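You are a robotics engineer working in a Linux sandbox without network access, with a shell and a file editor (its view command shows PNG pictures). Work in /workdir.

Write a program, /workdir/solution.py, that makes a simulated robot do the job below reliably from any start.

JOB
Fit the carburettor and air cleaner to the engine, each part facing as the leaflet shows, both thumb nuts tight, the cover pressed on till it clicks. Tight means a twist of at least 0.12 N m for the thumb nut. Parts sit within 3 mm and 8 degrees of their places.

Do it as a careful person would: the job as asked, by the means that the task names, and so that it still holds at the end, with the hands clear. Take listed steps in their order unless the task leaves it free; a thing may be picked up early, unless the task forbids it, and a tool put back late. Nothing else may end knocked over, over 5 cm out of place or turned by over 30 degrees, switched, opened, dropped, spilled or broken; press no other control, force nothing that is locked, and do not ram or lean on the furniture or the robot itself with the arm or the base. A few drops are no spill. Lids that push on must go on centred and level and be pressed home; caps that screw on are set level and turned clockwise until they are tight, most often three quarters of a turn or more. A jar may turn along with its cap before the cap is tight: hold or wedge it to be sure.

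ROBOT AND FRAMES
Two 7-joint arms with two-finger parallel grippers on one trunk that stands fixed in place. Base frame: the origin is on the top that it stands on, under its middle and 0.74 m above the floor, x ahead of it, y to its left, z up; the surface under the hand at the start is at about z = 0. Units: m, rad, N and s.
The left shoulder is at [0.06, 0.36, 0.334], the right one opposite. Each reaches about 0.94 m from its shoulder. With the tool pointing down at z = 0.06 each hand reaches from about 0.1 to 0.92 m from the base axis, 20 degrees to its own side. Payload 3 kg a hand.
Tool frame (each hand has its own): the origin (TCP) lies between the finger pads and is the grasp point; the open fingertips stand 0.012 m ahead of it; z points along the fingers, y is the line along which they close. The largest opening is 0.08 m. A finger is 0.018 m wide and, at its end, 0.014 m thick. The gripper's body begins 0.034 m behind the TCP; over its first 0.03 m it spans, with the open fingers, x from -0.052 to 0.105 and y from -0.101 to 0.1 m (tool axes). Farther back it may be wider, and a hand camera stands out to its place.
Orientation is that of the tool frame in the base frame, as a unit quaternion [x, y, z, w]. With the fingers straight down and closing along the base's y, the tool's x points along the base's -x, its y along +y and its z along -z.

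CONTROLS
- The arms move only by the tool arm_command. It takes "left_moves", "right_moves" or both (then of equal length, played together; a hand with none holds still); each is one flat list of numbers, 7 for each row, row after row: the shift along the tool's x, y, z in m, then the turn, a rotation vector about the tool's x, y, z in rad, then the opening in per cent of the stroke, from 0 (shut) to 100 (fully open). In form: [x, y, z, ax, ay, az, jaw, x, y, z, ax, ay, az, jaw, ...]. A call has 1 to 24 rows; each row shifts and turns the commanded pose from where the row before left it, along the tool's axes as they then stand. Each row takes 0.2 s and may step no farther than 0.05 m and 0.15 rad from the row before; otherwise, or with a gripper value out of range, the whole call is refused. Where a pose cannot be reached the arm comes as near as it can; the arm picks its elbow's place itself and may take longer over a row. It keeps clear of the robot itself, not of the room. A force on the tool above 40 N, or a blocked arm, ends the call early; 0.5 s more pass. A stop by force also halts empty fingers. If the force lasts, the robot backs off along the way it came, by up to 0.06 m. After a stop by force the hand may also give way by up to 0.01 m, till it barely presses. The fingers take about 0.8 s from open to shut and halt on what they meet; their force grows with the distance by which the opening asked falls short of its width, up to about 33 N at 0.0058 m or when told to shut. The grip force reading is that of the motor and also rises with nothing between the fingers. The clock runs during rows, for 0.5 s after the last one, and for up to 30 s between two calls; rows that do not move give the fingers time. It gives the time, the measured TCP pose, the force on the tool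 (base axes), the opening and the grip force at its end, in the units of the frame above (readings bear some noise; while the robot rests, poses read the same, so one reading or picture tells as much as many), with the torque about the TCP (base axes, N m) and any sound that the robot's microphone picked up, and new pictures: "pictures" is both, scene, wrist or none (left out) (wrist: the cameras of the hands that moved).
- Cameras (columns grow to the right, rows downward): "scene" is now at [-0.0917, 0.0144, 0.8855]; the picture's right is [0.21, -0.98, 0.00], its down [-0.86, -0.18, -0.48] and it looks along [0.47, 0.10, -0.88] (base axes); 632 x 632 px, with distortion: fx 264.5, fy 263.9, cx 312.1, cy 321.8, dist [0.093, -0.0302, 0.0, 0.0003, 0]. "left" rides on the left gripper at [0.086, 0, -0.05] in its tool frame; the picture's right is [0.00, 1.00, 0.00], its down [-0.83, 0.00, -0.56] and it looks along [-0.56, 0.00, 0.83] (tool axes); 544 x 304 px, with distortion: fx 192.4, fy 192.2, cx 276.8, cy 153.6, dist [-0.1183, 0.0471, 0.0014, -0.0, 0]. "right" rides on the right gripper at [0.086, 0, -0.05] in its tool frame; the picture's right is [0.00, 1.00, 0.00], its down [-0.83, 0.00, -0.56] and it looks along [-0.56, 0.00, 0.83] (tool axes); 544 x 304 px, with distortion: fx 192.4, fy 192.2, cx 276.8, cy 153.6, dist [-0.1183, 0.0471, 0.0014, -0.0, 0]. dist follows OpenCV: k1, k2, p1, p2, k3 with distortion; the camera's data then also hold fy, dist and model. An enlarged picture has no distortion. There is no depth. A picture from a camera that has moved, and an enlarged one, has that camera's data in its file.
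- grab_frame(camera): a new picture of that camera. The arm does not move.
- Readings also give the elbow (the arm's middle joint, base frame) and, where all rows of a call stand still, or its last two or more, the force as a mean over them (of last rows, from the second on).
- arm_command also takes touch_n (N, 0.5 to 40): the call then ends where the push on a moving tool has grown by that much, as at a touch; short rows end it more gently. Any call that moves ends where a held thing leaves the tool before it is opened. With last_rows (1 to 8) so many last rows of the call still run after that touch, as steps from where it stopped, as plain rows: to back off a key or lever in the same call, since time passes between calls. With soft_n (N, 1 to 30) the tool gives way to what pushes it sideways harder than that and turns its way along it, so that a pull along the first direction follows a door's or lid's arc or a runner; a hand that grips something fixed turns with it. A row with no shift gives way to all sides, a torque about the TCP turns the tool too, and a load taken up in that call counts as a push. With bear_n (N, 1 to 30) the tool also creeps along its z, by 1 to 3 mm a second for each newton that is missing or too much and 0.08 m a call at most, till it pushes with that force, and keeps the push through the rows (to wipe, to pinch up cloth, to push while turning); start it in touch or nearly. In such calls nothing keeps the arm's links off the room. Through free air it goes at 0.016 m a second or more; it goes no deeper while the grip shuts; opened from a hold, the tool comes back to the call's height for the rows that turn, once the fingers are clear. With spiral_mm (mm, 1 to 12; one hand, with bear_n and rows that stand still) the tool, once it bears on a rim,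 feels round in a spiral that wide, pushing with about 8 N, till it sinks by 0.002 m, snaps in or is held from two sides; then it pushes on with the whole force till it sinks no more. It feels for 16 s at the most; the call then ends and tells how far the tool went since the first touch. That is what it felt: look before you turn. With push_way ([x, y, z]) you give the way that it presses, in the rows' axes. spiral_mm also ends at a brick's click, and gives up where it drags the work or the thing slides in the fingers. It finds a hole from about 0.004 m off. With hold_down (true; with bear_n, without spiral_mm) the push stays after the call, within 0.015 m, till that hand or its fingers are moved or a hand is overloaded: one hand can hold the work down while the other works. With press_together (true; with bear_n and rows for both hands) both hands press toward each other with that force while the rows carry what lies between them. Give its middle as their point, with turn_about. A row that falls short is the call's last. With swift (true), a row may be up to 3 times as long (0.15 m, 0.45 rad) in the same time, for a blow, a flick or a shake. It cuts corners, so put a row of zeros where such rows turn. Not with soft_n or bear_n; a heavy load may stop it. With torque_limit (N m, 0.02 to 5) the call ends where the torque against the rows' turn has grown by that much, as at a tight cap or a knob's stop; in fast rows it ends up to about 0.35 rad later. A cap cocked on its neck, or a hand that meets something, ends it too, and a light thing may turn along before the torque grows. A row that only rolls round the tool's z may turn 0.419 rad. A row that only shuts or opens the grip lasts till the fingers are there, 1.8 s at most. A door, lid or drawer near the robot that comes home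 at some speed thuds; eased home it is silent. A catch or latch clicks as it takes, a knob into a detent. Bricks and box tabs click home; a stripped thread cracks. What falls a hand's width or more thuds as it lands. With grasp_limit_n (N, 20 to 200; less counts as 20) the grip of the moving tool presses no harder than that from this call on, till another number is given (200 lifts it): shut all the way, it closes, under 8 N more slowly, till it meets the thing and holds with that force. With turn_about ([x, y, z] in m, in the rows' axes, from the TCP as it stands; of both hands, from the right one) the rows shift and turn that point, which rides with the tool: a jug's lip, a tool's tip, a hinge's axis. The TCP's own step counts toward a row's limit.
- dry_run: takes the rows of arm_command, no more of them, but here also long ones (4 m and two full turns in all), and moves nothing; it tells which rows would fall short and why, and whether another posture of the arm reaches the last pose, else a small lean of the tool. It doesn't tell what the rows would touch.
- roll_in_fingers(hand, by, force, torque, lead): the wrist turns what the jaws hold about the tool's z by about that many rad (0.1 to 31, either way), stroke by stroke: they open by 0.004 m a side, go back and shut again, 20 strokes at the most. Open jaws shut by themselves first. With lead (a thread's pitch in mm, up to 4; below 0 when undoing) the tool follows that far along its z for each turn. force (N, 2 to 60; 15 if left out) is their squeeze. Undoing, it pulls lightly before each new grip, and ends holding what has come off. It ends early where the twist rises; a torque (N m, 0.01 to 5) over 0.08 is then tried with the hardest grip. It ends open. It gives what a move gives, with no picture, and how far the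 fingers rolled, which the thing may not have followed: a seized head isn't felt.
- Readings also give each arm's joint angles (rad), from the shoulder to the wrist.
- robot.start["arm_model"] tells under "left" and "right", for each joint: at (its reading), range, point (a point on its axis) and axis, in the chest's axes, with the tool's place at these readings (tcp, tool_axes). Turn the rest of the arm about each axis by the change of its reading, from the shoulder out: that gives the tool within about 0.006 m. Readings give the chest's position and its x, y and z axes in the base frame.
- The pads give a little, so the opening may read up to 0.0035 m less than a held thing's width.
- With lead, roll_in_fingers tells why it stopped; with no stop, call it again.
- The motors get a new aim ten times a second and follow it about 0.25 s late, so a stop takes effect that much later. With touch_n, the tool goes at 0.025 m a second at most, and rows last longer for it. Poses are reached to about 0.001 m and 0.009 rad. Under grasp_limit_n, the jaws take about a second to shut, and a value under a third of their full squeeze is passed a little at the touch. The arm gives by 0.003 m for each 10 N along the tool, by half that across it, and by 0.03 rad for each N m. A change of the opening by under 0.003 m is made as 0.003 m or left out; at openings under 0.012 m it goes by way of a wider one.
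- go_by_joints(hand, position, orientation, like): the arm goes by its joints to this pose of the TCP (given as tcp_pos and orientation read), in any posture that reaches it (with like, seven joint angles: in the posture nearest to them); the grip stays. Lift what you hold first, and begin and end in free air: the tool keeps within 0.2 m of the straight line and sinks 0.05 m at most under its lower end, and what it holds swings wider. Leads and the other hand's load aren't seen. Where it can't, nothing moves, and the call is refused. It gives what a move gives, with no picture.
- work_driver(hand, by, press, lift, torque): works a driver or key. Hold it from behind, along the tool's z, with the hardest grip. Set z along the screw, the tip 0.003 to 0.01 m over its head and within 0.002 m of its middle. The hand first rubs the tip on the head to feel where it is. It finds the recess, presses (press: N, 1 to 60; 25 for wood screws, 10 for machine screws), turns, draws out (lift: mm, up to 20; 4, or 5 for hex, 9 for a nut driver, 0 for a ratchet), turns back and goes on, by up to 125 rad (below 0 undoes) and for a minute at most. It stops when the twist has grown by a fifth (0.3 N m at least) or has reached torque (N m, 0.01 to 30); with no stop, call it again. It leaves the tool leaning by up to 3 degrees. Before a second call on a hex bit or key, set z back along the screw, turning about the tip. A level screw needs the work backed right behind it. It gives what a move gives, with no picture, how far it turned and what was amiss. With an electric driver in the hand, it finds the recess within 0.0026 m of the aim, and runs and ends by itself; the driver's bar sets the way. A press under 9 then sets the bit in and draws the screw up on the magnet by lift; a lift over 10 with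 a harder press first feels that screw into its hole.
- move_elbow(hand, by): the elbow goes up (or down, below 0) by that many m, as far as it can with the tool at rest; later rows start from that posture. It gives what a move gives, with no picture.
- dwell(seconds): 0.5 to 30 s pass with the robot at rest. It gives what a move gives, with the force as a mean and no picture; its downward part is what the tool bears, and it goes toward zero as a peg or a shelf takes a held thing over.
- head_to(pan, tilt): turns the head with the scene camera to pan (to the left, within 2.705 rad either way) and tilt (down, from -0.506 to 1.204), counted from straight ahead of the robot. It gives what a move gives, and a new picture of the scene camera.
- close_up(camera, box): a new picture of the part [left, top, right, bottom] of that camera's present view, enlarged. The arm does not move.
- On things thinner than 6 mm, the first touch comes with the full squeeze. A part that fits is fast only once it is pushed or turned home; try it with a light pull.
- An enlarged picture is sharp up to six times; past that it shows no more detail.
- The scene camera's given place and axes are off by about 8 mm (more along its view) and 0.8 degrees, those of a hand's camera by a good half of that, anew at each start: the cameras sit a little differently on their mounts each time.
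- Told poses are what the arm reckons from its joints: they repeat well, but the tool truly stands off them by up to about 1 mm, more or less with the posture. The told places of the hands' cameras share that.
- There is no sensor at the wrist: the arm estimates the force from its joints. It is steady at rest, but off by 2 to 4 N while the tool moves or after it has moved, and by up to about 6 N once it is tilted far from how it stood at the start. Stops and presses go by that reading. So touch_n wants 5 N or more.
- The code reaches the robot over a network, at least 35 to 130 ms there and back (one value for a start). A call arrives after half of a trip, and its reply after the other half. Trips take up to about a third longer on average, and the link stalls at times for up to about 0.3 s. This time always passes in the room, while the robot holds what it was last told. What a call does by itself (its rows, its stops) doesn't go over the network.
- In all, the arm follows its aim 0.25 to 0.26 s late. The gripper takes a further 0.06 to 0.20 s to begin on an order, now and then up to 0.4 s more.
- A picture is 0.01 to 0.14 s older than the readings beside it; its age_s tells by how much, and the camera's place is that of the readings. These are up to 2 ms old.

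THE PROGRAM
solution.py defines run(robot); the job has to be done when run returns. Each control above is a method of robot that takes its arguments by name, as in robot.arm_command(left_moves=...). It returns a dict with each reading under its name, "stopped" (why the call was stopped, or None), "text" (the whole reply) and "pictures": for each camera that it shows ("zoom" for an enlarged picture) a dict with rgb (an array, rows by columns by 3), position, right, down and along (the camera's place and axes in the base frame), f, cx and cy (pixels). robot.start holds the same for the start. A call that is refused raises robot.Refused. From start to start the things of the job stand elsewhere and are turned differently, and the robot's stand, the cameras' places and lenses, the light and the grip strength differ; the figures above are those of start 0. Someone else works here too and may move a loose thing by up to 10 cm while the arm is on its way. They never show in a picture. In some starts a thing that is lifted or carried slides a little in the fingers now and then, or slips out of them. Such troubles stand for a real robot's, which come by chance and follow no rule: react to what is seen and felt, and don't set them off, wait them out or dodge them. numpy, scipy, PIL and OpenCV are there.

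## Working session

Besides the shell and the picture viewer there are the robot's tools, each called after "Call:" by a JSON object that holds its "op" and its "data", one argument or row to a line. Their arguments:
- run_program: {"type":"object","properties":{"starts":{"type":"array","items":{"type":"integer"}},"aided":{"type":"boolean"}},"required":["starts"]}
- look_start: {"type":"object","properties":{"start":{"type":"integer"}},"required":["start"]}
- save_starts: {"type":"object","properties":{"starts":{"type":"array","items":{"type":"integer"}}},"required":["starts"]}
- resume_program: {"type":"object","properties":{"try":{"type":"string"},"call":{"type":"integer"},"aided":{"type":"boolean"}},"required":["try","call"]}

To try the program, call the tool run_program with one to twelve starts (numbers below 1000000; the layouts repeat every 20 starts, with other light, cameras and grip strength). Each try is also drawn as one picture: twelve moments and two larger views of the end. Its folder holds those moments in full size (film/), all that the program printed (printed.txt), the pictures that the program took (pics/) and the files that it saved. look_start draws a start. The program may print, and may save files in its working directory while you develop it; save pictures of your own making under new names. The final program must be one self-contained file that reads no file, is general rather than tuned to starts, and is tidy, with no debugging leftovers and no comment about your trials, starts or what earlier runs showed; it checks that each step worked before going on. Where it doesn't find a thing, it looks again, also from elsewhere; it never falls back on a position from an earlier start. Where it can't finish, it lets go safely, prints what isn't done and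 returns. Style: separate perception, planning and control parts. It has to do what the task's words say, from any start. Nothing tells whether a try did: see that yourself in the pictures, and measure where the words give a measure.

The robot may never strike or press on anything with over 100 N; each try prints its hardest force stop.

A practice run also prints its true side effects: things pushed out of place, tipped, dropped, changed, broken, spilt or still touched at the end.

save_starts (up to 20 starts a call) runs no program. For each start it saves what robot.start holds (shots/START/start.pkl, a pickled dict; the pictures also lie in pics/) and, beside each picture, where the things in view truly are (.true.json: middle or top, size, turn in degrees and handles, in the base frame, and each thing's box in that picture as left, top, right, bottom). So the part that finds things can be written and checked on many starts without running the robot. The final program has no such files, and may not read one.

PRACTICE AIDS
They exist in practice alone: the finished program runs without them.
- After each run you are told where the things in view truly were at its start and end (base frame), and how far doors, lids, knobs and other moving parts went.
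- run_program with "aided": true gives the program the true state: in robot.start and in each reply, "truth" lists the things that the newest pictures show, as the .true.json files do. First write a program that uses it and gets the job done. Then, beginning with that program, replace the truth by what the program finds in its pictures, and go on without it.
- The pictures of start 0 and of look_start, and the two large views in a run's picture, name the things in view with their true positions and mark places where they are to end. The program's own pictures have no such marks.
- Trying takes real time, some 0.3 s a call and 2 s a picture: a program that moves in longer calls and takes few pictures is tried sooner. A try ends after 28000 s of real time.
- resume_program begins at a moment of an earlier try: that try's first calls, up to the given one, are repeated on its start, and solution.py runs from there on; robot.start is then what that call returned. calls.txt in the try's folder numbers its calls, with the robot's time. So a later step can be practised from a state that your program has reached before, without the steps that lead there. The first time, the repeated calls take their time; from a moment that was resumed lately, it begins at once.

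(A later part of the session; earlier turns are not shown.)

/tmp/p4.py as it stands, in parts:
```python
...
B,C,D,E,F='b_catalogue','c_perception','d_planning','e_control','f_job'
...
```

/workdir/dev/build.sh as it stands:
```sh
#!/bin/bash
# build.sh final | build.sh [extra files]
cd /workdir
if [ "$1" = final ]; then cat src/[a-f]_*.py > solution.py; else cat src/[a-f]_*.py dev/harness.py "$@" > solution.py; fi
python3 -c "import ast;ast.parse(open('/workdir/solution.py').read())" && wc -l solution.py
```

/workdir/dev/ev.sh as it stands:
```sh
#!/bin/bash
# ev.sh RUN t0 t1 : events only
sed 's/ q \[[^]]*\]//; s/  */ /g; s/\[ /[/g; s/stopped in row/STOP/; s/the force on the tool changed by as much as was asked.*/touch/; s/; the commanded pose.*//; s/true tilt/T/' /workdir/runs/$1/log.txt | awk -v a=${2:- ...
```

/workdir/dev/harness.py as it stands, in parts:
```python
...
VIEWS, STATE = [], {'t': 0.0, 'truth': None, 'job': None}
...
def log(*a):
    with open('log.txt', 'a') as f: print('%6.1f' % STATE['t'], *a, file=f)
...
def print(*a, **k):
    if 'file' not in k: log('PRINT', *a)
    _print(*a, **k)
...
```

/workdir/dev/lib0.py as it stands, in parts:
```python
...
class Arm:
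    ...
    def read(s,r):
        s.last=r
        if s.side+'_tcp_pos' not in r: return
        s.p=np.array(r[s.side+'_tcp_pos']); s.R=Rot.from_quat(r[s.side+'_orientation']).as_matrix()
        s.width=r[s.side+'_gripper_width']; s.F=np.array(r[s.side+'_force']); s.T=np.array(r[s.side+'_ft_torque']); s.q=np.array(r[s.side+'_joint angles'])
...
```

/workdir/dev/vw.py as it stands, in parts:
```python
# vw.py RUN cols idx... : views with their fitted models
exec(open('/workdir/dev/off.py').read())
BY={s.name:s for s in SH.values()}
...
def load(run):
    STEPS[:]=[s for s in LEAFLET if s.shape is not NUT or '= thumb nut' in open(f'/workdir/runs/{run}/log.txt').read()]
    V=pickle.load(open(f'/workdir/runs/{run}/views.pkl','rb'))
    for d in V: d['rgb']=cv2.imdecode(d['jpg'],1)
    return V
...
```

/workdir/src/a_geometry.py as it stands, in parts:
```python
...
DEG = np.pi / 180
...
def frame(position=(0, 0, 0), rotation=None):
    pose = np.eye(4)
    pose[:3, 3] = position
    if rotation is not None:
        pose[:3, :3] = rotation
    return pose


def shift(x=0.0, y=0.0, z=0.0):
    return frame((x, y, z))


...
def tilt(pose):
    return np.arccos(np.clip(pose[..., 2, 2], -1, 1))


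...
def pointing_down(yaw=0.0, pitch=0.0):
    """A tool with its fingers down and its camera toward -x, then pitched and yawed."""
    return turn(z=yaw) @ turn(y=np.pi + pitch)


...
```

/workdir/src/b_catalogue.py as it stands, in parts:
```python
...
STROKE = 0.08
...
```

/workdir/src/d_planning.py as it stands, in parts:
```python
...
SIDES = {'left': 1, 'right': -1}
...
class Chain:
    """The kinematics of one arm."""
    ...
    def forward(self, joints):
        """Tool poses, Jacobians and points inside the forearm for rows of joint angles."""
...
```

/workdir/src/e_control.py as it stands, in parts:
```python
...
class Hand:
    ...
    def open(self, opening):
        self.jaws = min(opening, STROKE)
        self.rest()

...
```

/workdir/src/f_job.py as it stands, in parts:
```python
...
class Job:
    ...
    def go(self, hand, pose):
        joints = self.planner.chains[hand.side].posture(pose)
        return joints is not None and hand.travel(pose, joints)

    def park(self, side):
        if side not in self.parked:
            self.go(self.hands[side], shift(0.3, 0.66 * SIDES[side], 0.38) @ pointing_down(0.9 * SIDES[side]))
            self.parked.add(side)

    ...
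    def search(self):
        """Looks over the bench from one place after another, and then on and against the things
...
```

```bash
cd /workdir && cat > dev/t26.py <<'E'
exec(open('/workdir/dev/off.py').read())
import re
st=pickle.load(open('shots/0/start.pkl','rb')); C={s:Chain(st,s) for s in SIDES}
print(C['right'].points, C['right'].axes, C['right'].low, C['right'].high)
rows=[]
for f in sorted(glob.glob('runs/0[12][89012]_start*/log.txt')):
    if int(f[5:8])<18: continue
    for l in open(f):
        m=re.search(r'#(\d+) ([lr]) (arm|go_).* p \[([^]]*)\].* q \[([^]]*)\](.*)',l)
        if not m: continue
        side='left' if m[2]=='l' else 'right'; p=np.array(m[4].split(),float); q=np.array(m[5].split(),float)
        rows.append((f[5:-8],int(m[1]),side,p,q,m[6]))
print(len(rows))
out=[]
for side in SIDES:
    R=[r for r in rows if r[2]==side]; Q=np.array([r[4] for r in R]); pose,_,fa=C[side].forward(Q)
    off=np.array([r[3] for r in R])/1000-pose[:,:3,3]
    wrist=fa[:,1]+off
    for other in SIDES:
        d=wrist-C[other].shoulder
        for r,dd,po in zip(R,d,pose):
            out.append((np.hypot(*dd[:2])*1000,dd[2]*1000,other==side,r,180-tilt(po)/DEG))
for own in (True,False):
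    o=sorted([x for x in out if x[2]==own],key=lambda x:x[0]); seen={}
    for x in o[:400]:
        key=(x[3][0],'reach' in x[3][5])
        if key in seen: continue
        seen[key]=1
        if len(seen)>22: break
        print(own,'r %.0f dz %.0f tilt %.0f'%(x[0],x[1],x[4]),x[3][0],x[3][1],x[3][2],x[3][3],x[3][4],re.sub('.*would meet','MEET',x[3][5])[:30] if 'reach' in x[3][5] else '')
E
python3 dev/t26.py
```

```text
[[ 0.06 -0.36  0.33]
 [ 0.06 -0.36  0.33]
 [ 0.15 -0.3   0.63]
 [ 0.21 -0.25  0.6 ]
 [ 0.52 -0.02  0.55]
 [ 0.52 -0.02  0.55]
 [ 0.59  0.04  0.44]] [[ 0.    0.    1.  ]
 [-0.54  0.84  0.  ]
 [ 0.29  0.19  0.94]
 [-0.6   0.8   0.03]
 [ 0.74  0.57 -0.34]
 [-0.61  0.79  0.  ]
 [ 0.    0.   -1.  ]] [-2.86 -1.73 -2.86  0.1  -2.86 -0.58 -3.65] [2.86 1.73 2.86 3.04 2.86 3.12 2.08]
8807
True r 190 dz 149 tilt 21 018_start62 98 left [254.2 394.2 259. ] [-0.3 -0.9  0.2  3.   0.1  1.4 -0.1] 
True r 191 dz -60 tilt 21 018_start64 121 left [228.3 249.4  49.3] [-0.2  0.   0.8  3.  -0.2  0.5  0.4] 
True r 193 dz -75 tilt 32 019_start68 101 left [214.6 394.9  36.6] [-0.1  0.1 -0.1  3.   0.2  0.6 -0.1] 
True r 193 dz -73 tilt 23 021_start84 82 left [221.3 257.4  36.2] [-0.4  0.1  0.9  3.  -0.4  0.5  0.6] 
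True r 194 dz -65 tilt 27 018_start74 105 left [229.6 402.5  46.6] [ 1.2  0.2 -1.3  3.   0.4  0.6 -0.3] 
True r 195 dz 147 tilt 5 019_start69 184 left [284.3 215.  268.5] [ 0.4 -0.8  0.2  2.9  0.1  1.1 -0.1] 
True r 197 dz 148 tilt 9 019_start63 203 right [ 271.  -225.6  262.9] [ 0.4 -0.9  0.2  3.   0.2  1.2 -0.1] 
True r 197 dz -66 tilt 29 019_start62 123 left [225.7 398.4  44.6] [ 1.1  0.2 -1.3  3.   0.8  0.7 -0.6] 
True r 199 dz 139 tilt 5 019_start64 171 left [328.5 316.8 261.4] [ 0.  -0.8  0.2  2.9  0.1  1.1 -0.1] 
True r 200 dz 147 tilt 10 021_start94 93 left [306.2 315.4 262.4] [ 0.  -0.9  0.2  3.   0.1  1.2 -0.1] 
True r 203 dz -85 tilt 30 019_start62 179 left [219.9 391.2  27.4] [ 1.   0.3 -1.   3.   1.   0.7 -0.7] MEET the robot's body; short b
True r 205 dz -22 tilt 25 021_start95 474 right [ 250.2 -362.1   87.5] [ 1.1 -0.4 -1.2  3.  -0.8  0.9  0.1] 
True r 205 dz -72 tilt 32 021_start82 81 left [230.1 397.9  39.4] [-0.1  0.1 -0.2  2.9  0.3  0.7 -0.2] 
True r 207 dz -70 tilt 19 019_start60 112 left [230.1 427.8  47.7] [ 1.4  0.7 -1.4  3.   1.2  0.9 -1. ] 
True r 208 dz -30 tilt 26 021_start95 387 right [ 246.1 -364.1   80.1] [ 1.1 -0.4 -1.3  3.  -0.8  0.9  0.2] MEET the robot's body; short b
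True r 208 dz -27 tilt 22 021_start98 381 right [ 250.8 -337.6   84.4] [ 1.3 -0.5 -1.3  3.  -0.8  0.9  0.3] 
True r 209 dz -68 tilt 26 018_start60 85 left [229.2 429.6  43.5] [ 1.1  0.3 -1.3  3.   0.9  0.7 -0.8] 
True r 210 dz -71 tilt 32 018_start73 123 left [227.2 309.5  40.2] [ 0.3  0.1 -0.   2.9 -0.   0.7  0.1] 
True r 213 dz -29 tilt 26 021_start98 382 right [ 249.3 -338.5   80.7] [ 1.3 -0.4 -1.3  3.  -0.8  0.9  0.3] MEET the robot's body; short b
True r 214 dz -93 tilt 37 021_start88 79 left [214.5 394.7  23.3] [-0.1  0.2 -0.1  3.   0.2  0.6 -0.2] 
True r 215 dz -91 tilt 37 018_start68 89 left [214.9 395.1  25.1] [-0.1  0.2 -0.1  3.   0.2  0.6 -0.1] 
True r 216 dz -83 tilt 38 021_start93 83 left [212.1 315.2  33.5] [ 0.3  0.1 -0.   3.   0.   0.7  0. ] 
False r 242 dz -116 tilt 12 019_start69 113 right [152.8 239.9  16.8] [ 1.2  0.7  0.2  2.   0.2  0.4 -1.5] 
False r 244 dz -88 tilt 24 021_start98 395 left [ 242.  -339.4   78. ] [0.9 0.8 0.4 1.7 0.1 0.4 2. ] 
False r 244 dz -78 tilt 2 018_start73 146 right [238.9 307.8  51.4] [ 0.7  1.   0.8  1.6 -0.9  0.9 -0.7] 
False r 244 dz -90 tilt 24 022_start98 40 left [ 241.9 -339.2   76.3] [0.9 0.8 0.4 1.7 0.1 0.4 2. ] 
False r 246 dz -69 tilt 10 021_start82 413 left [ 253.7 -317.2   67.6] [ 1.   0.8  0.3  1.7 -0.1  0.6  2. ] 
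False r 247 dz 186 tilt 22 018_start64 498 left [ 300.7 -217.   300. ] [ 0.9  0.5  0.4  1.4 -0.4  1.6 -3.5] 
False r 247 dz -69 tilt 10 021_start82 415 left [ 254.4 -316.8   67.4] [ 1.   0.8  0.3  1.7 -0.1  0.6  2. ] MEET the other arm; short by 0
False r 247 dz -66 tilt 10 021_start88 519 left [ 254.3 -323.6   65.8] [ 0.9  0.9  0.4  1.6 -0.2  0.7  2. ] 
False r 247 dz -93 tilt 5 018_start60 136 right [289.  325.6  29.2] [ 0.7  1.2  0.7  1.3 -0.9  1.   0.1] 
False r 248 dz -38 tilt 10 021_start80 438 left [ 220.4 -218.8   77.6] [1.3 0.6 0.  2.  0.1 0.7 1.3] 
False r 248 dz 176 tilt 8 018_start68 381 left [ 336.7 -317.5  300.1] [ 1.1  0.7  0.1  1.1 -0.2  1.4 -2. ] 
False r 248 dz -93 tilt 10 018_start69 124 right [210.  254.1  48.3] [ 1.3  0.6  0.   2.  -0.2  0.4 -0.8] 
False r 248 dz -15 tilt 3 019_start64 99 right [241.7 249.  107.5] [ 1.2  0.6  0.1  1.9 -0.1  0.7 -0.2] 
False r 249 dz -80 tilt 4 019_start66 82 right [166.6 203.7  42.4] [ 1.2  0.6  0.1  2.1 -0.2  0.5 -1.6] 
False r 249 dz -20 tilt 3 021_start90 131 right [288.9 324.5 103.9] [ 0.6  1.   0.8  1.4 -0.8  1.1  0.1] 
False r 250 dz -80 tilt 4 018_start66 84 right [168.6 203.7  42.7] [ 1.2  0.6  0.1  2.1 -0.2  0.5 -1.6] 
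False r 250 dz -19 tilt 3 019_start70 174 right [290.4 325.5 105. ] [ 0.6  1.   0.8  1.4 -0.8  1.1  0.1] 
False r 251 dz -18 tilt 3 018_start70 60 right [291.  325.4 105.5] [ 0.6  1.   0.8  1.4 -0.8  1.1  0.1] 
False r 251 dz -97 tilt 9 021_start89 81 right [209.1 253.6  44.3] [ 1.3  0.7 -0.   2.  -0.2  0.3 -0.8] 
False r 253 dz -67 tilt 14 022_start88 39 left [ 254.3 -323.3   66.6] [ 0.9  0.9  0.4  1.6 -0.1  0.7  2. ] 
False r 257 dz -77 tilt 3 021_start84 199 left [ 174.3 -204.9   45. ] [ 1.3  0.6  0.1  2.1 -0.1  0.5 -0.7] 
False r 257 dz -75 tilt 4 019_start60 164 right [290.5 324.7  46.7] [ 0.7  1.1  0.7  1.4 -0.8  1.   0.1] 
```

```bash
cd /workdir && cat > dev/x7.py <<'E'
# experiment: room round the other arm for several parking postures
import re
def _run(robot):
    job = Job(robot); STATE['job'] = job
    L, R = job.hands['left'], job.hands['right']; cl, cr = job.planner.chains['left'], job.planner.chains['right']
    r = robot.r.head_to(pan=-2.0, tilt=0.5); cv2.imwrite('behind.png', r['pictures']['scene']['rgb'][..., ::-1])
    robot.r.head_to(pan=0.2, tilt=1.0)
    job.park('right')
    start = shift(0.40, -0.22, 0.3) @ pointing_down(-0.6, 0.0)
    log(job.go(L, start))
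    for bearing, reach, z in ((-0.9, 0.385, 0.38), (-0.9, 0.55, 0.38), (-1.3, 0.5, 0.38), (-1.57, 0.5, 0.38), (-1.9, 0.5, 0.38)):
        p = shift(0.06 + reach * np.cos(bearing), -0.36 + reach * np.sin(bearing), z) @ pointing_down(bearing)
        ok = job.go(R, p); out = []
        for yaw in (-0.6, -1.4):
          for b in (10, 45):
            for h in (0.03, 0.1, 0.17):
                d = np.array([np.cos(b * DEG), np.sin(b * DEG), 0]); c = np.array([0.06, -0.36, h])
                a, e = frame(c + 0.32 * d) @ pointing_down(yaw), frame(c + 0.12 * d) @ pointing_down(yaw)
                rows = L.rows([a], 0.5); n = len(rows); keep = L.aim; L.aim = a; rows += L.rows([e], 0.0625); L.aim = keep
                rows = np.array(rows[:24]); rows[:, 6] *= 100 / STROKE
                t = robot.r.dry_run(left_moves=rows.ravel().tolist())['text']
                m = re.search(r'row (\d+)', t)
                out.append('%d%s' % (320 - 12.5 * (int(m[1]) - n), 'o' if 'other arm' in t else '?') if m else 'ok')
        log('PARK', bearing, reach, ok, R.joints, out)
    log(t)
E
dev/build.sh dev/x7.py
```

```text
1934 solution.py
```

Call:
{"op": "run_program", "data": {
  "starts": [82],
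  "aided": true
}}

```text
start 82: the program ran to its end; ended at 22 s after 69 calls; force stops 0; side effects: none; picture: runs/023_start82/film.png
truly, at the start (base frame, m): intake gasket middle [0.29, 0.225, 0.02], turned -90.0 degrees; insulator block middle [0.217, 0.388, 0.015], turned 115.0 degrees; baffle plate middle [0.299, 0.415, 0.031], turned -90.0 degrees; intake gasket middle [0.37, 0.225, 0.02], turned -90.0 degrees; new carburettor middle [0.428, 0.365, 0.027], turned 95.0 degrees; filter base middle [0.437, -0.145, 0.017], turned -90.0 degrees; pleated element middle [0.462, -0.328, 0.026], turned 109.0 degrees; pre-filter sleeve middle [0.233, -0.131, 0.025], turned 93.0 degrees; thumb nut middle [0.286, 0.106, 0.019], turned -172.0 degrees; thumb nut middle [0.229, -0.039, 0.019], turned -91.0 degrees; filter cover middle [0.254, -0.317, 0.037], turned 65.0 degrees; intake leaflet middle [0.648, 0.048, 0.133], turned -92.0 degrees; short engine middle [0.375, 0.055, 0.09], turned -90.0 degrees; intake kit board middle [0.375, 0.05, 0.01], turned -90.0 degrees
truly, at the end (base frame, m): intake gasket middle [0.29, 0.225, 0.02], turned -90.0 degrees; insulator block middle [0.217, 0.388, 0.015], turned 115.0 degrees; baffle plate middle [0.299, 0.415, 0.031], turned -90.0 degrees; intake gasket middle [0.37, 0.225, 0.02], turned -90.0 degrees; new carburettor middle [0.428, 0.365, 0.027], turned 95.0 degrees; filter base middle [0.437, -0.145, 0.017], turned -90.0 degrees; pleated element middle [0.462, -0.328, 0.026], turned 109.0 degrees; pre-filter sleeve middle [0.233, -0.131, 0.025], turned 93.0 degrees; thumb nut middle [0.286, 0.106, 0.019], turned -172.0 degrees; thumb nut middle [0.229, -0.039, 0.019], turned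 -91.0 degrees; filter cover middle [0.254, -0.317, 0.037], turned 65.0 degrees; short engine middle [0.375, 0.055, 0.09], turned -90.0 degrees; intake kit board middle [0.375, 0.05, 0.01], turned -90.0 degrees; intake leaflet middle [0.648, 0.048, 0.133], turned -92.0 degrees
```

```bash
cd /workdir && grep -v "#" runs/023_start82/log.txt | cut -c1-500
```

```text
   7.9 ['chest axes', 'chest position', 'head pan, tilt', 'left_elbow', 'left_force', 'left_ft_torque', 'left_grip_force', 'left_gripper_width', 'left_joint angles', 'left_orientation', 'left_tcp_pos', 'pictures', 'right_elbow', 'right_force', 'right_ft_torque', 'right_grip_force', 'right_gripper_width', 'right_joint angles', 'right_orientation', 'right_tcp_pos', 'stopped', 'text', 'time_s', 'truth']
  10.6 True
  11.4 PARK -0.9 0.385 True [-0.9 -0.5  0.   2.5  0.   1.2 -0. ] ['157?', '182o', '195o', '195?', '195?', '207o', '195?', '195?', '195o', '182?', '182o', '195o']
  13.8 PARK -0.9 0.55 True [-0.9 -0.   0.   2.   0.   1.2  0. ] ['157o', '182o', '195o', '195?', '195?', '195o', '195?', '195?', '195o', '182?', '182o', '182o']
  16.9 PARK -1.3 0.5 True [-1.3 -0.2  0.   2.1  0.   1.2 -0. ] ['170o', '182o', '195o', '195?', '195?', '182o', '195?', '195?', '207o', '182?', '182?', '170o']
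  18.9 PARK -1.57 0.5 True [-1.5 -0.2 -0.   2.1 -0.   1.2  0. ] ['157o', '182o', '195o', '195?', '195?', '170o', '195?', '195?', '207o', '182?', '182?', '157o']
  21.0 PARK -1.9 0.5 True [-1.8 -0.2 -0.1  2.1 -0.   1.2  0. ] ['157o', '170o', '182o', '195?', '195?', '157o', '195?', '195?', '182o', '182?', '182?', '145o']
  21.0 left hand would fall short: row 21, 22, 23 (row 21: the arm would meet the other arm; short by 0.005 m and 0.0 rad; no clear posture reaches the last pose from here; it does with the tool turned by [-0.087, 0.524, 0.0] rad about the base axes)
  21.0 END cpu 0.7 real 35
```

View /workdir/runs/023_start82/behind.png

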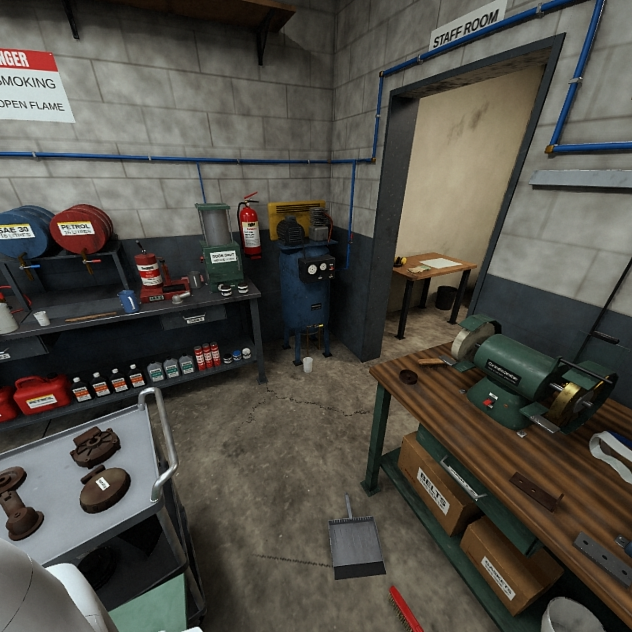

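```bash
cd /workdir && python3 dev/vw.py 3 021_start81 68 70 79 93 67 73
```

```text
(no output)
```

View /workdir/pics/a.png

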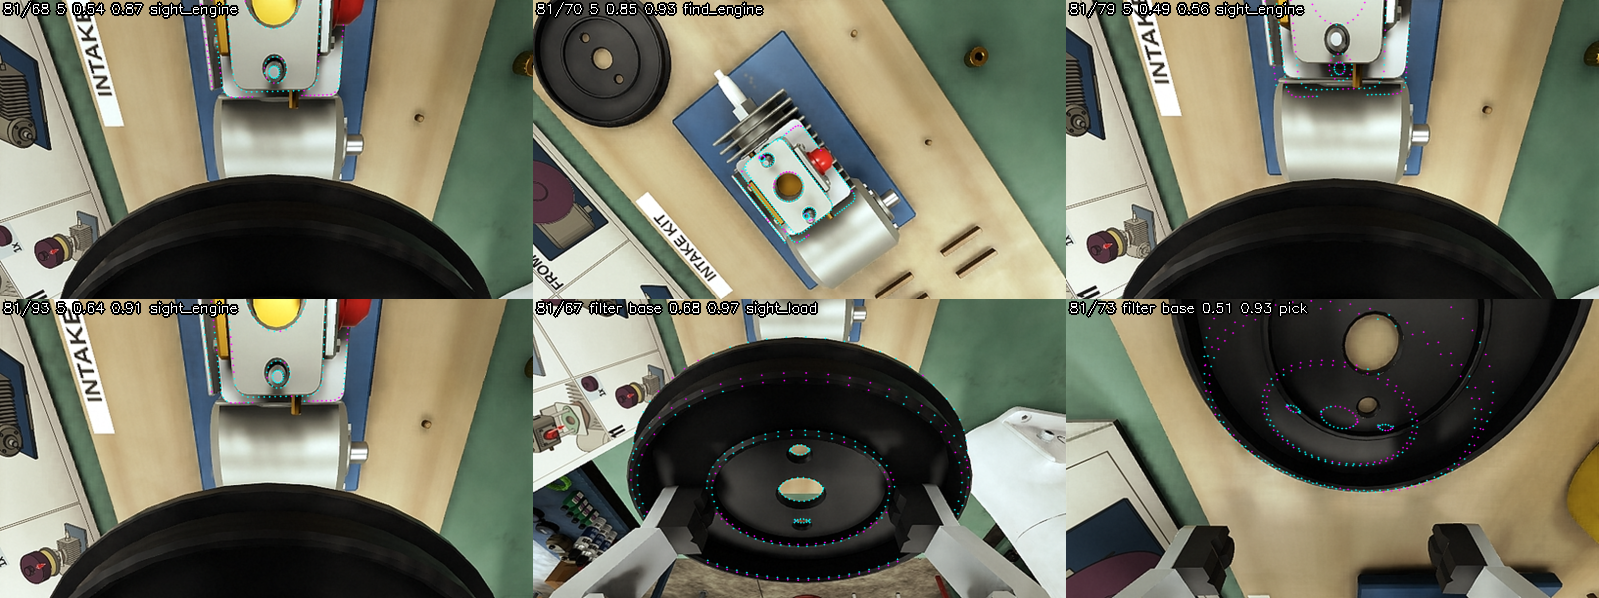

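```bash
cd /workdir && cat > dev/st.py <<'E'
import re,glob,sys,collections,numpy as np
D=collections.defaultdict(list)
for f in sorted(glob.glob(f'runs/{sys.argv[1]}_start*/log.txt')):
    k=-1;name=''
    for l in open(f):
        m=re.search(r'===== (.*) cpu',l)
        if m: k+=1; name='%02d %s'%(k,m[1])
        m=re.search(r' v\d+ (\S+) (\S+) (.*) sup (\S+) col (\S+) .*?(?:ERR \[([^]]*)\].*)?$',l)
        if m and m[1] in sys.argv[2:] and m[2]!='refine' or m and m[1]=='<genexpr>' and 'seated' in sys.argv:
            e=re.search(r'ERR \[([^]]*)\]',l)
            D[(m[1],name)].append((float(m[4]),float(m[5]),np.linalg.norm(np.array(e[1].split(),float)[:2]) if e else np.nan))
for k in sorted(D):
    a=np.array(D[k]); print(k,len(a),'sup',np.sort(a[:,0])[:5],'med %.2f'%np.median(a[:,0]),'err',np.sort(a[~np.isnan(a[:,2]),2])[-3:].round(1))
E
python3 dev/st.py 021 sight_engine sight_load; W=200 dev/ev.sh 021_start93 | awk '/===== filter base/{p=1} /===== thumb/{p=0} p' | head -40
```

```text
('sight_engine', '00 gasket') 12 sup [0.89 0.89 0.92 0.93 0.94] med 0.94 err [0.8 0.8 0.9]
('sight_engine', '01 insulator block') 16 sup [0.78 0.8  0.82 0.83 0.86] med 0.88 err [0.9 1.1 1.3]
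('sight_engine', '02 baffle plate') 12 sup [0.81 0.86 0.88 0.88 0.89] med 0.91 err [1.3 1.4 1.6]
('sight_engine', '03 gasket') 12 sup [0.78 0.81 0.82 0.83 0.84] med 0.85 err [0.9 1.2 1.2]
('sight_engine', '04 carburettor') 12 sup [0.84 0.87 0.9  0.91 0.92] med 0.92 err [0.9 1.  1.1]
('sight_engine', '05 filter base') 15 sup [0.45 0.49 0.54 0.61 0.64] med 0.81 err [1.4 7.1 7.5]
('sight_engine', '06 thumb nut') 12 sup [0.68 0.71 0.71 0.71 0.73] med 0.76 err [1.1 1.2 1.2]
('sight_engine', '07 thumb nut') 12 sup [0.69 0.71 0.72 0.74 0.77] med 0.79 err [1.1 1.5 1.6]
('sight_engine', '08 filter element') 12 sup [0.72 0.74 0.79 0.79 0.82] med 0.82 err [1.2 1.3 1.6]
('sight_engine', '09 pre-filter sleeve') 12 sup [0.69 0.69 0.7  0.72 0.74] med 0.78 err [1.8 1.8 1.9]
('sight_engine', '10 filter cover') 11 sup [0.62 0.65 0.67 0.68 0.74] med 0.75 err [1.8 1.8 1.9]
('sight_load', '00 gasket') 24 sup [0.98 0.99 0.99 0.99 0.99] med 1.00 err [1.7 2.1 2.2]
('sight_load', '01 insulator block') 56 sup [0.87 0.88 0.88 0.89 0.89] med 0.94 err [2.5 2.5 2.5]
('sight_load', '02 baffle plate') 24 sup [0.81 0.82 0.88 0.89 0.9 ] med 0.92 err [2.  2.  2.1]
('sight_load', '03 gasket') 24 sup [0.99 0.99 0.99 0.99 1.  ] med 1.00 err [1.6 1.7 1.8]
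('sight_load', '04 carburettor') 29 sup [0.88 0.9  0.91 0.91 0.91] med 0.95 err [2.3 2.4 2.6]
('sight_load', '05 filter base') 62 sup [0.59 0.59 0.6  0.6  0.62] med 0.70 err [1.9 2.1 2.1]
('sight_load', '06 thumb nut') 29 sup [0.9  0.95 0.96 0.96 0.96] med 1.00 err [1.3 2.  2.2]
('sight_load', '07 thumb nut') 26 sup [0.96 0.97 0.97 0.97 0.98] med 1.00 err [1.6 1.7 1.9]
('sight_load', '08 filter element') 32 sup [0.49 0.56 0.56 0.63 0.65] med 0.82 err [1.7 2.1 3. ]
('sight_load', '09 pre-filter sleeve') 33 sup [0.74 0.74 0.75 0.75 0.76] med 0.80 err [2.  2.7 2.7]
('sight_load', '10 filter cover') 22 sup [0.8  0.82 0.83 0.83 0.85] med 0.89 err [1.1 1.6 2. ]
 200.2 ===== filter base cpu 9.7 real 375
 200.2 PLAN filter base right angle 0 relpitch 0 tilt 0 cost 0.76 [0.5 -0.3 0. 2.5 0. 1. -1.1]
 208.9 v61 pick track filter base sup 0.71 col 0.85 [438. -144.1 16.1] tilt 0.0 yaw 90.3 ERR [1. 0.9 -0.9] T 0 yaw -90.0
 212.3 v62 pick track filter base sup 0.66 col 0.94 [438.2 -145.2 17. ] tilt 0.0 yaw 89.9 ERR [1.2 -0.2 -0. ] T 0 yaw -90.0
 212.3 v62 pick settle filter base sup 0.68 col 0.94 [438.1 -144.2 15.7] tilt 1.1 yaw 90.3 ERR [1.1 0.8 -1.3] T 0 yaw -90.0
 215.6 #178 r arm 5 {'touch_n': 7.0} p [438.2 -145.7 26.2] F [-1.8 -0.9 0.1] w 75.9 g 0 STOP 5 (right hand): touch
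 221.9 v63 sight_load match filter base sup 0.59 col 0.99 [376.7 149.9 234.4] tilt 0.1 yaw 87.8 ERR [1.7 0.9 -1.6] T 1 yaw -93.0
 221.9 v63 sight_load match filter base sup 0.59 col 0.99 [376.7 149.9 234.4] tilt 0.1 yaw 87.8 ERR [1.7 0.9 -1.6] T 1 yaw -93.0
 221.9 PRINT filter base: it is not in the fingers as it should be
 224.1 v64 sight_load match filter base sup 0.60 col 0.99 [376.8 148.3 235.6] tilt 0.8 yaw 87.2 ERR [1.8 -0.7 0.6] T 1 yaw -93.0
 224.1 v64 sight_load match filter base sup 0.60 col 0.99 [376.8 148.3 235.6] tilt 0.8 yaw 87.2 ERR [1.8 -0.7 0.6] T 1 yaw -93.0
 224.1 PRINT filter base: it is not in the fingers as it should be
 230.4 #192 r arm 12 p [415.7 -130.8 51.8] F [-1.6 -0.4 -0.6] w 0.7 g 0 STOP 12 (right hand): the held thing left the tool
 230.4 PRINT filter base: STOP 12 (right hand): the held thing left the tool
 238.1 v66 seek identify filter base sup 0.91 col 0.97 [414.5 -132. 17.1] tilt 0.0 yaw -94.3 ERR [0.5 -0. 0.1] T 0 yaw -94.0
 238.1 PLAN filter base right angle 0 relpitch 0 tilt 0 cost 0.81 [0.6 -0.3 0. 2.5 0. 1. -0.9]
 243.2 v67 pick track filter base sup 0.70 col 0.89 [414.8 -130.9 15.9] tilt 0.0 yaw -93.9 ERR [0.8 1.1 -1.1] T 0 yaw -94.0
 246.5 v68 pick track filter base sup 0.40 col 0.94 [413. -153.1 1.4] tilt 24.1 yaw -29.6 ERR [16. 35.9 -15.6] T 0 yaw -94.0
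 246.5 PRINT filter base: it is no longer where it was
 252.3 v70 seek identify filter base sup 0.92 col 0.97 [397.3 -189.7 16.3] tilt 0.0 yaw 85.5 ERR [0.3 -0.7 -0.7] T 0 yaw -94.0
 252.3 PLAN filter base right angle 0 relpitch 0 tilt 0 cost 0.80 [0.4 -0.5 0. 2.6 0. 1. -1. ]
 257.6 v71 pick track filter base sup 0.70 col 0.84 [398.3 -187.7 16.2] tilt 0.0 yaw 85.4 ERR [1.3 1.3 -0.8] T 0 yaw -94.0
 260.8 v72 pick track filter base sup 0.73 col 0.94 [398.9 -187.8 15.5] tilt 1.3 yaw 85.1 ERR [1.9 1.2 -1.5] T 0 yaw -94.0
 260.8 v72 pick settle filter base sup 0.68 col 0.94 [398.4 -187.6 15.9] tilt 0.0 yaw 85.4 ERR [1.4 1.4 -1.1] T 0 yaw -94.0
 264.1 #218 r arm 5 {'touch_n': 7.0} p [398.8 -189.3 25.8] F [-1. -0.6 -0.7] w 75.9 g 0 STOP 5 (right hand): touch
 271.4 v73 sight_load match filter base sup 0.65 col 0.99 [377.6 148. 235.1] tilt 1.2 yaw 90.1 ERR [1.6 1. -0.9] T 0 yaw -90.0
 271.4 v73 sight_load match filter base sup 0.65 col 0.99 [377.6 148. 235.1] tilt 1.2 yaw 90.1 ERR [1.6 1. -0.9] T 0 yaw -90.0
 271.4 v74 sight_engine match engine sup 0.91 col 0.86 [376.4 50.3 97.9] tilt 0.0 yaw -90.1 ERR [1.4 0.3 -0.1] T 0 yaw -90.0
 274.3 v75 sight_load match filter base sup 0.65 col 0.99 [375.6 49.6 186.4] tilt 0.6 yaw 89.9 ERR [1.6 0.6 -0.6] T 1 yaw -90.0
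 274.3 v75 sight_load match filter base sup 0.65 col 0.99 [375.6 49.6 186.4] tilt 0.6 yaw 89.9 ERR [1.6 0.6 -0.6] T 1 yaw -90.0
 274.3 v75 sight_load refine filter base sup 0.66 col 0.99 [375.6 49.6 186.3] tilt 0.3 yaw 89.8 ERR [1.6 0.6 -0.7] T 1 yaw -90.0
 282.8 v76 sight_seated match filter base sup 0.70 col 0.79 [375. 47.5 162.3] tilt 0.5 yaw -90.2 ERR [1. -2.5 2.3] T 0 yaw -90.0
```

```bash
cd /workdir && W=170 G="PRINT|stopped|STOP|heard|grasp_limit|PLAN|seek" dev/ev.sh 021_start88 | awk '/PLAN filter base/{p=1} /PLAN thumb/{p=0} p' | head -40;  W=200 dev/ev.sh 021_start83 | awk '/===== insul/{p=1} /===== baffle/{p=0} p' | head -32
```

```text
 299.4 PLAN filter base right angle 0 relpitch 0 tilt 0 cost 0.66 [0.5 -0.3 0. 2.5 0. 1. -1.1]
 314.7 #275 r arm 5 {'touch_n': 7.0} p [437.9 -146.1 26.6] F [0. -1.3 2.5] w 76.0 g 0 STOP 5 (right hand): touch
 316.6 #276 r arm 2 {'grasp_limit_n': 200} p [437.4 -146.4 26.8] F [0.6 -0.8 0.5] w 69.0 g 45 
 318.8 #278 r arm 7 p [437.4 -144.1 166.5] F [0.1 0.7 0.3] w 0.0 g 4 heard: thud | STOP 4 (right hand): the held thing left the tool
 318.8 PRINT filter base: STOP 4 (right hand): the held thing left the tool
 325.7 v85 seek identify filter base sup 0.96 col 0.98 [439. -140.8 20.4] tilt 0.0 yaw 85.9 ERR [2. 2.2 3.4] T 0 yaw -94.0
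 325.7 PLAN filter base right angle 0 relpitch 0 tilt 0 cost 0.61 [0.5 -0.3 0. 2.5 0. 1. -1. ]
 337.0 #292 r arm 6 {'touch_n': 7.0} p [438.1 -143.6 27. ] F [0. 0.1 1.4] w 76.0 g 0 STOP 6 (right hand): touch
 338.7 #293 r arm 2 {'grasp_limit_n': 200} p [437.1 -143.7 26.8] F [0.4 0.1 0.4] w 69.0 g 45 
 340.9 #295 r arm 7 p [438.8 -140.5 182.4] F [0.5 -0.7 0. ] w 11.8 g 0 STOP 4 (right hand): the held thing left the tool
 340.9 PRINT filter base: STOP 4 (right hand): the held thing left the tool
 347.5 v89 seek identify filter base sup 0.96 col 0.98 [438.2 -139.9 19.3] tilt 0.0 yaw 84.9 ERR [0.2 0.1 2.3] T 0 yaw -95.0
 347.5 PLAN filter base right angle 0 relpitch 0 tilt 0 cost 0.64 [0.5 -0.3 0. 2.5 0. 1. -1. ]
 358.5 #309 r arm 5 {'touch_n': 7.0} p [439.2 -140.8 26.8] F [0.6 -0.2 1.5] w 75.5 g 0 STOP 5 (right hand): touch
 360.2 #310 r arm 2 {'grasp_limit_n': 200} p [439. -140.8 26.8] F [0.3 -0.2 1.4] w 69.0 g 45 
 361.6 #312 r arm 7 p [438.4 -141.2 47.7] F [0.5 -0.2 0.2] w 24.8 g 0 STOP 1 (right hand): the held thing left the tool
 361.6 PRINT filter base: STOP 1 (right hand): the held thing left the tool
 369.7 v93 seek identify filter base sup 0.97 col 0.98 [438.6 -140.4 19.4] tilt 0.0 yaw 84.6 ERR [0.6 0.6 2.4] T 0 yaw -95.0
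 369.7 PLAN filter base right angle 0 relpitch 0 tilt 0 cost 0.63 [0.5 -0.3 0. 2.5 0. 1. -1. ]
 380.9 #327 r arm 5 {'touch_n': 7.0} p [439.1 -142.3 26.9] F [1.4 -0.2 2. ] w 76.0 g 0 STOP 5 (right hand): touch
 382.3 #328 r arm 2 {'grasp_limit_n': 200} p [438.9 -141.9 26.7] F [0.9 0.2 1.9] w 69.0 g 45 
 393.9 #339 r arm 3 {'touch_n': 11.0} p [375.7 49.9 169.3] F [-0.1 -0.6 1.2] w 69.0 g 45 STOP 3 (right hand): touch
 74.0 ===== insulator block cpu 6.3 real 108
 74.0 PLAN insulator block left angle 0 relpitch 52 tilt 42 cost 2.60 [0.5 -0.2 -0.3 2.3 0.2 1.7 0.2]
 78.9 v38 pick track insulator block sup 0.90 col 1.00 [195.3 280.3 13.4] tilt 8.0 yaw 178.7 ERR [0.3 0.3 0.4] T 10 yaw -2.0
 81.8 v39 pick track insulator block sup 0.92 col 1.00 [195.5 279.7 14.1] tilt 13.8 yaw 178.2 ERR [0.5 -0.3 1.1] T 10 yaw -2.0
 81.8 v39 pick settle insulator block sup 0.90 col 1.00 [195.4 280.3 13.6] tilt 8.2 yaw 178.9 ERR [0.4 0.3 0.6] T 10 yaw -2.0
 90.9 v40 sight_load match insulator block sup 0.90 col 1.00 [375.1 -29.9 237.8] tilt 7.3 yaw 89.7 ERR [1.1 0.1 0.8] T 1 yaw -90.0
 90.9 v41 sight_engine match engine sup 0.92 col 0.86 [374.9 49.8 98. ] tilt 0.0 yaw -90.0 ERR [-0.1 -0.2 0. ] T 0 yaw -90.0
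 93.2 v42 sight_load match insulator block sup 0.91 col 1.00 [374.9 50.1 186.9] tilt 1.5 yaw 90.1 ERR [0.9 0.1 0.9] T 8 yaw -90.0
 93.2 v42 sight_load refine insulator block sup 0.92 col 1.00 [374.8 50.1 187. ] tilt 0.0 yaw 90.0 ERR [0.8 0.1 1. ] T 8 yaw -90.0
 97.1 #92 l arm 8 {'touch_n': 11.0} p [376.1 43.5 170.6] F [2.1 -2.2 -1.7] w 36.5 g 37 STOP 3 (left hand): touch
 98.1 v43 sight_load match insulator block sup 0.94 col 1.00 [376.2 49.8 169.4] tilt 3.8 yaw 90.2 ERR [1.2 -0.2 0.4] T 8 yaw -90.0
 100.4 #96 l arm 6 {'touch_n': 11.0} p [376.7 42.9 173.9] F [-0.1 -2.4 -2.9] w 36.9 g 37 STOP 4 (left hand): touch
 101.1 v44 sight_load match insulator block sup 0.94 col 1.00 [376.8 49.4 170.3] tilt 2.8 yaw 90.4 ERR [0.8 -0.6 0.3] T 10 yaw -90.0
 103.2 #100 l arm 6 {'touch_n': 11.0} p [377.2 43.1 174.7] F [2.3 -5.2 -2.1] w 36.5 g 37 STOP 3 (left hand): touch
 104.0 v45 sight_load match insulator block sup 0.94 col 1.00 [377. 50. 169.9] tilt 2.1 yaw 90.5 ERR [1. 0. -0.1] T 12 yaw -90.0
 104.0 v45 sight_load refine insulator block sup 0.94 col 1.00 [377. 49.9 169.9] tilt 0.6 yaw 90.2 ERR [1. -0.1 -0.1] T 12 yaw -90.0
 106.2 #104 l arm 6 {'touch_n': 11.0} p [377.3 43.2 174.8] F [-1.4 -1.3 -1.1] w 36.9 g 37 STOP 4 (left hand): touch
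 107.0 v46 sight_load match insulator block sup 0.94 col 1.00 [377. 49.9 169.9] tilt 1.6 yaw 90.6 ERR [1. -0.1 -0.1] T 12 yaw -90.0
 107.0 v46 sight_load refine insulator block sup 0.93 col 1.00 [377. 49.8 170. ] tilt 0.5 yaw 90.2 ERR [1. -0.2 -0. ] T 12 yaw -90.0
 109.2 #108 l arm 6 {'touch_n': 11.0} p [376.9 43.3 174.4] F [-0.1 -0.4 -1.7] w 36.9 g 37 STOP 4 (left hand): touch
 110.0 v47 sight_load match insulator block sup 0.96 col 1.00 [376.9 49.7 170.9] tilt 0.9 yaw 90.3 ERR [0.9 -0.3 0.9] T 12 yaw -90.0
 110.0 v47 sight_load refine insulator block sup 0.95 col 1.00 [376.9 49.7 170.6] tilt 0.7 yaw 90.1 ERR [0.9 -0.3 0.6] T 12 yaw -90.0
 112.2 #112 l arm 6 {'touch_n': 11.0} p [376.9 42.5 174.6] F [0.5 -0.9 -1.7] w 36.9 g 37 STOP 4 (left hand): touch
 113.0 v48 sight_load match insulator block sup 0.94 col 1.00 [377. 49. 171.1] tilt 0.6 yaw 90.3 ERR [1. -1. 1.1] T 13 yaw -90.0
 113.0 v48 sight_load refine insulator block sup 0.93 col 1.00 [377. 49. 170.6] tilt 0.7 yaw 90.1 ERR [1. -1. 0.6] T 13 yaw -90.0
 115.2 #116 l arm 6 {'touch_n': 11.0} p [377.2 43.1 174.7] F [-0.7 -0.8 -0.6] w 36.9 g 37 STOP 4 (left hand): touch
 116.0 PRINT insulator block: it does not find its place
 120.2 v49 sight_load match insulator block sup 0.94 col 1.00 [349.2 -24.9 238.4] tilt 0.1 yaw 90.0 ERR [1.2 -0.9 1.4] T 13 yaw -90.0
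 120.2 v49 sight_load refine insulator block sup 0.95 col 1.00 [349.1 -25. 238. ] tilt 0.1 yaw 90.1 ERR [1.1 -1. 1. ] T 13 yaw -90.0
 120.2 v50 sight_engine match engine sup 0.88 col 0.87 [375.7 49.5 97.4] tilt 0.0 yaw -89.5 ERR [0.7 -0.5 -0.6] T 0 yaw -90.0
 122.5 v51 sight_load match insulator block sup 0.95 col 1.00 [375.3 49.6 188. ] tilt 1.4 yaw 90.4 ERR [1.3 -0.4 1. ] T 13 yaw -90.0
 122.5 v51 sight_load refine insulator block sup 0.95 col 1.00 [375.2 49.6 187.6] tilt 0.3 yaw 90.1 ERR [1.2 -0.4 0.6] T 13 yaw -90.0
```

```bash
cd /workdir && cat > dev/slips.py <<'E'
import re,glob,sys,collections
N=collections.Counter(); S=collections.Counter()
for f in sorted(sum([glob.glob(f'runs/{r}_start*/log.txt') for r in sys.argv[1:]],[])):
    part=None; grip=None; out=[]
    for l in open(f):
        m=re.search(r'PLAN (.*) (left|right) angle',l)
        if m: part=m[1]
        m=re.search(r'^ *(\S+) #\d+ . arm 2 \{.grasp_limit_n.: (\S+)\} p \[([^]]*)\].* w (\S+) g (\S+)',l)
        if m and float(m[4])>1:
            grip=[part,float(m[1]),float(m[3].split()[2]),float(m[4]),float(m[5]),'']; out.append(grip); N[part]+=1
        if 'DROP' in l and grip: grip[5]='test'; grip=None
        if grip and ('left the tool' in l and '#' in l):
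            grip[5]='SLIP after %.1f s'%(float(l.split()[0])-grip[1]); S[part]+=1; grip=None
    for g in out:
        if 'SLIP' in g[5] or g[0]=='filter base' and 'base' in sys.argv: print(f[5:-8],*g)
print({k:(S[k],N[k]) for k in N})
E
python3 dev/slips.py 017 018 019 021; python3 dev/slips.py 017 018 019 021 base | grep base | awk '{print $5,$7,$8}' | sort -n | tr '\n' ';'; cat dev/vw.py
```

```text
017_start50 carburettor 228.0 46.8 58.0 28.0 SLIP after 1.6 s
017_start53 baffle plate 137.6 26.6 67.6 18.0 SLIP after 1.5 s
017_start55 filter element 250.4 43.2 10.2 21.0 SLIP after 1.3 s
018_start70 filter base 258.2 26.6 69.6 29.0 SLIP after 5.0 s
018_start73 insulator block 148.7 21.9 37.8 43.0 SLIP after 1.3 s
018_start78 carburettor 201.5 45.4 57.8 41.0 SLIP after 3.0 s
018_start78 thumb nut 292.5 28.8 14.9 41.0 SLIP after 4.8 s
019_start70 carburettor 273.1 46.4 57.9 29.0 SLIP after 2.5 s
019_start70 filter base 341.0 27.0 69.6 29.0 SLIP after 5.0 s
021_start88 filter base 316.6 26.8 69.0 45.0 SLIP after 2.2 s
021_start88 filter base 338.7 26.8 69.0 45.0 SLIP after 2.2 s
021_start88 filter base 360.2 26.8 69.0 45.0 SLIP after 1.4 s
021_start93 filter base 217.3 26.3 69.0 38.0 SLIP after 13.1 s
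{'gasket': (0, 96), 'insulator block': (1, 56), 'baffle plate': (1, 47), 'carburettor': (3, 42), 'filter base': (6, 44), 'filter element': (1, 31), 'pre-filter sleeve': (0, 29), 'filter cover': (0, 29), 'thumb nut': (1, 68)}
block': 56), 'baffle;25.8 38.0 ;25.8 39.0 test;25.9 31.0 ;25.9 40.0 ;26.0 42.0 ;26.1 38.0 ;26.1 41.0 ;26.2 35.0 ;26.2 42.0 ;26.3 30.0 ;26.3 30.0 ;26.3 38.0 ;26.3 38.0 SLIP;26.3 40.0 ;26.3 42.0 ;26.3 42.0 ;26.4 31.0 ;26.4 31.0 ;26.4 31.0 test;26.4 38.0 ;26.4 42.0 ;26.4 42.0 ;26.5 31.0 ;26.5 38.0 ;26.6 29.0 SLIP;26.6 31.0 ;26.6 33.0 ;26.6 39.0 ;26.6 39.0 ;26.6 39.0 ;26.7 30.0 ;26.7 31.0 ;26.7 45.0 ;26.8 34.0 ;26.8 37.0 ;26.8 37.0 ;26.8 45.0 SLIP;26.8 45.0 SLIP;26.8 45.0 SLIP;26.9 43.0 ;27.0 29.0 SLIP;27.1 36.0 ;27.2 34.0 ;27.2 43.0 ;# vw.py RUN cols idx... : views with their fitted models
exec(open('/workdir/dev/off.py').read())
BY={s.name:s for s in SH.values()}
STEPS=list(LEAFLET)
def load(run):
    STEPS[:]=[s for s in LEAFLET if s.shape is not NUT or '= thumb nut' in open(f'/workdir/runs/{run}/log.txt').read()]
    V=pickle.load(open(f'/workdir/runs/{run}/views.pkl','rb'))
    for d in V: d['rgb']=cv2.imdecode(d['jpg'],1)
    return V
def view(d): return View(d,d['tool'],d['width'],d['mount'],d.get('cast',np.zeros(3,np.float32)))
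def panel(d,t,size=400,plain=False):
    v=view(d)
    if d['fits'] and not plain:
        name,pose,sup,col,scr=d['fits'][-1]; im,_=overlay(v,BY[name] if name in BY else assembly(tuple(STEPS[:name])),pose,2,scr); t+=' %s %.2f %.2f'%(name,sup,col)
    else: im=cv2.resize(v.rgb,None,fx=2,fy=2,interpolation=cv2.INTER_CUBIC)
    out=cv2.resize(im,(size,size*9//16),interpolation=cv2.INTER_AREA)
    return label(out,t+' '+d['tag'])
if __name__=='__main__':
    cols=int(sys.argv[1]); ims=[]
    for a in sys.argv[2:]:
        if '_' in a: V=load(a); run=a.split('start')[1]
        else: ims.append(panel(V[int(a.rstrip('p'))],f'{run}/{a}',min(1600//cols,800),a.endswith('p')))
    tile(ims,cols)
```

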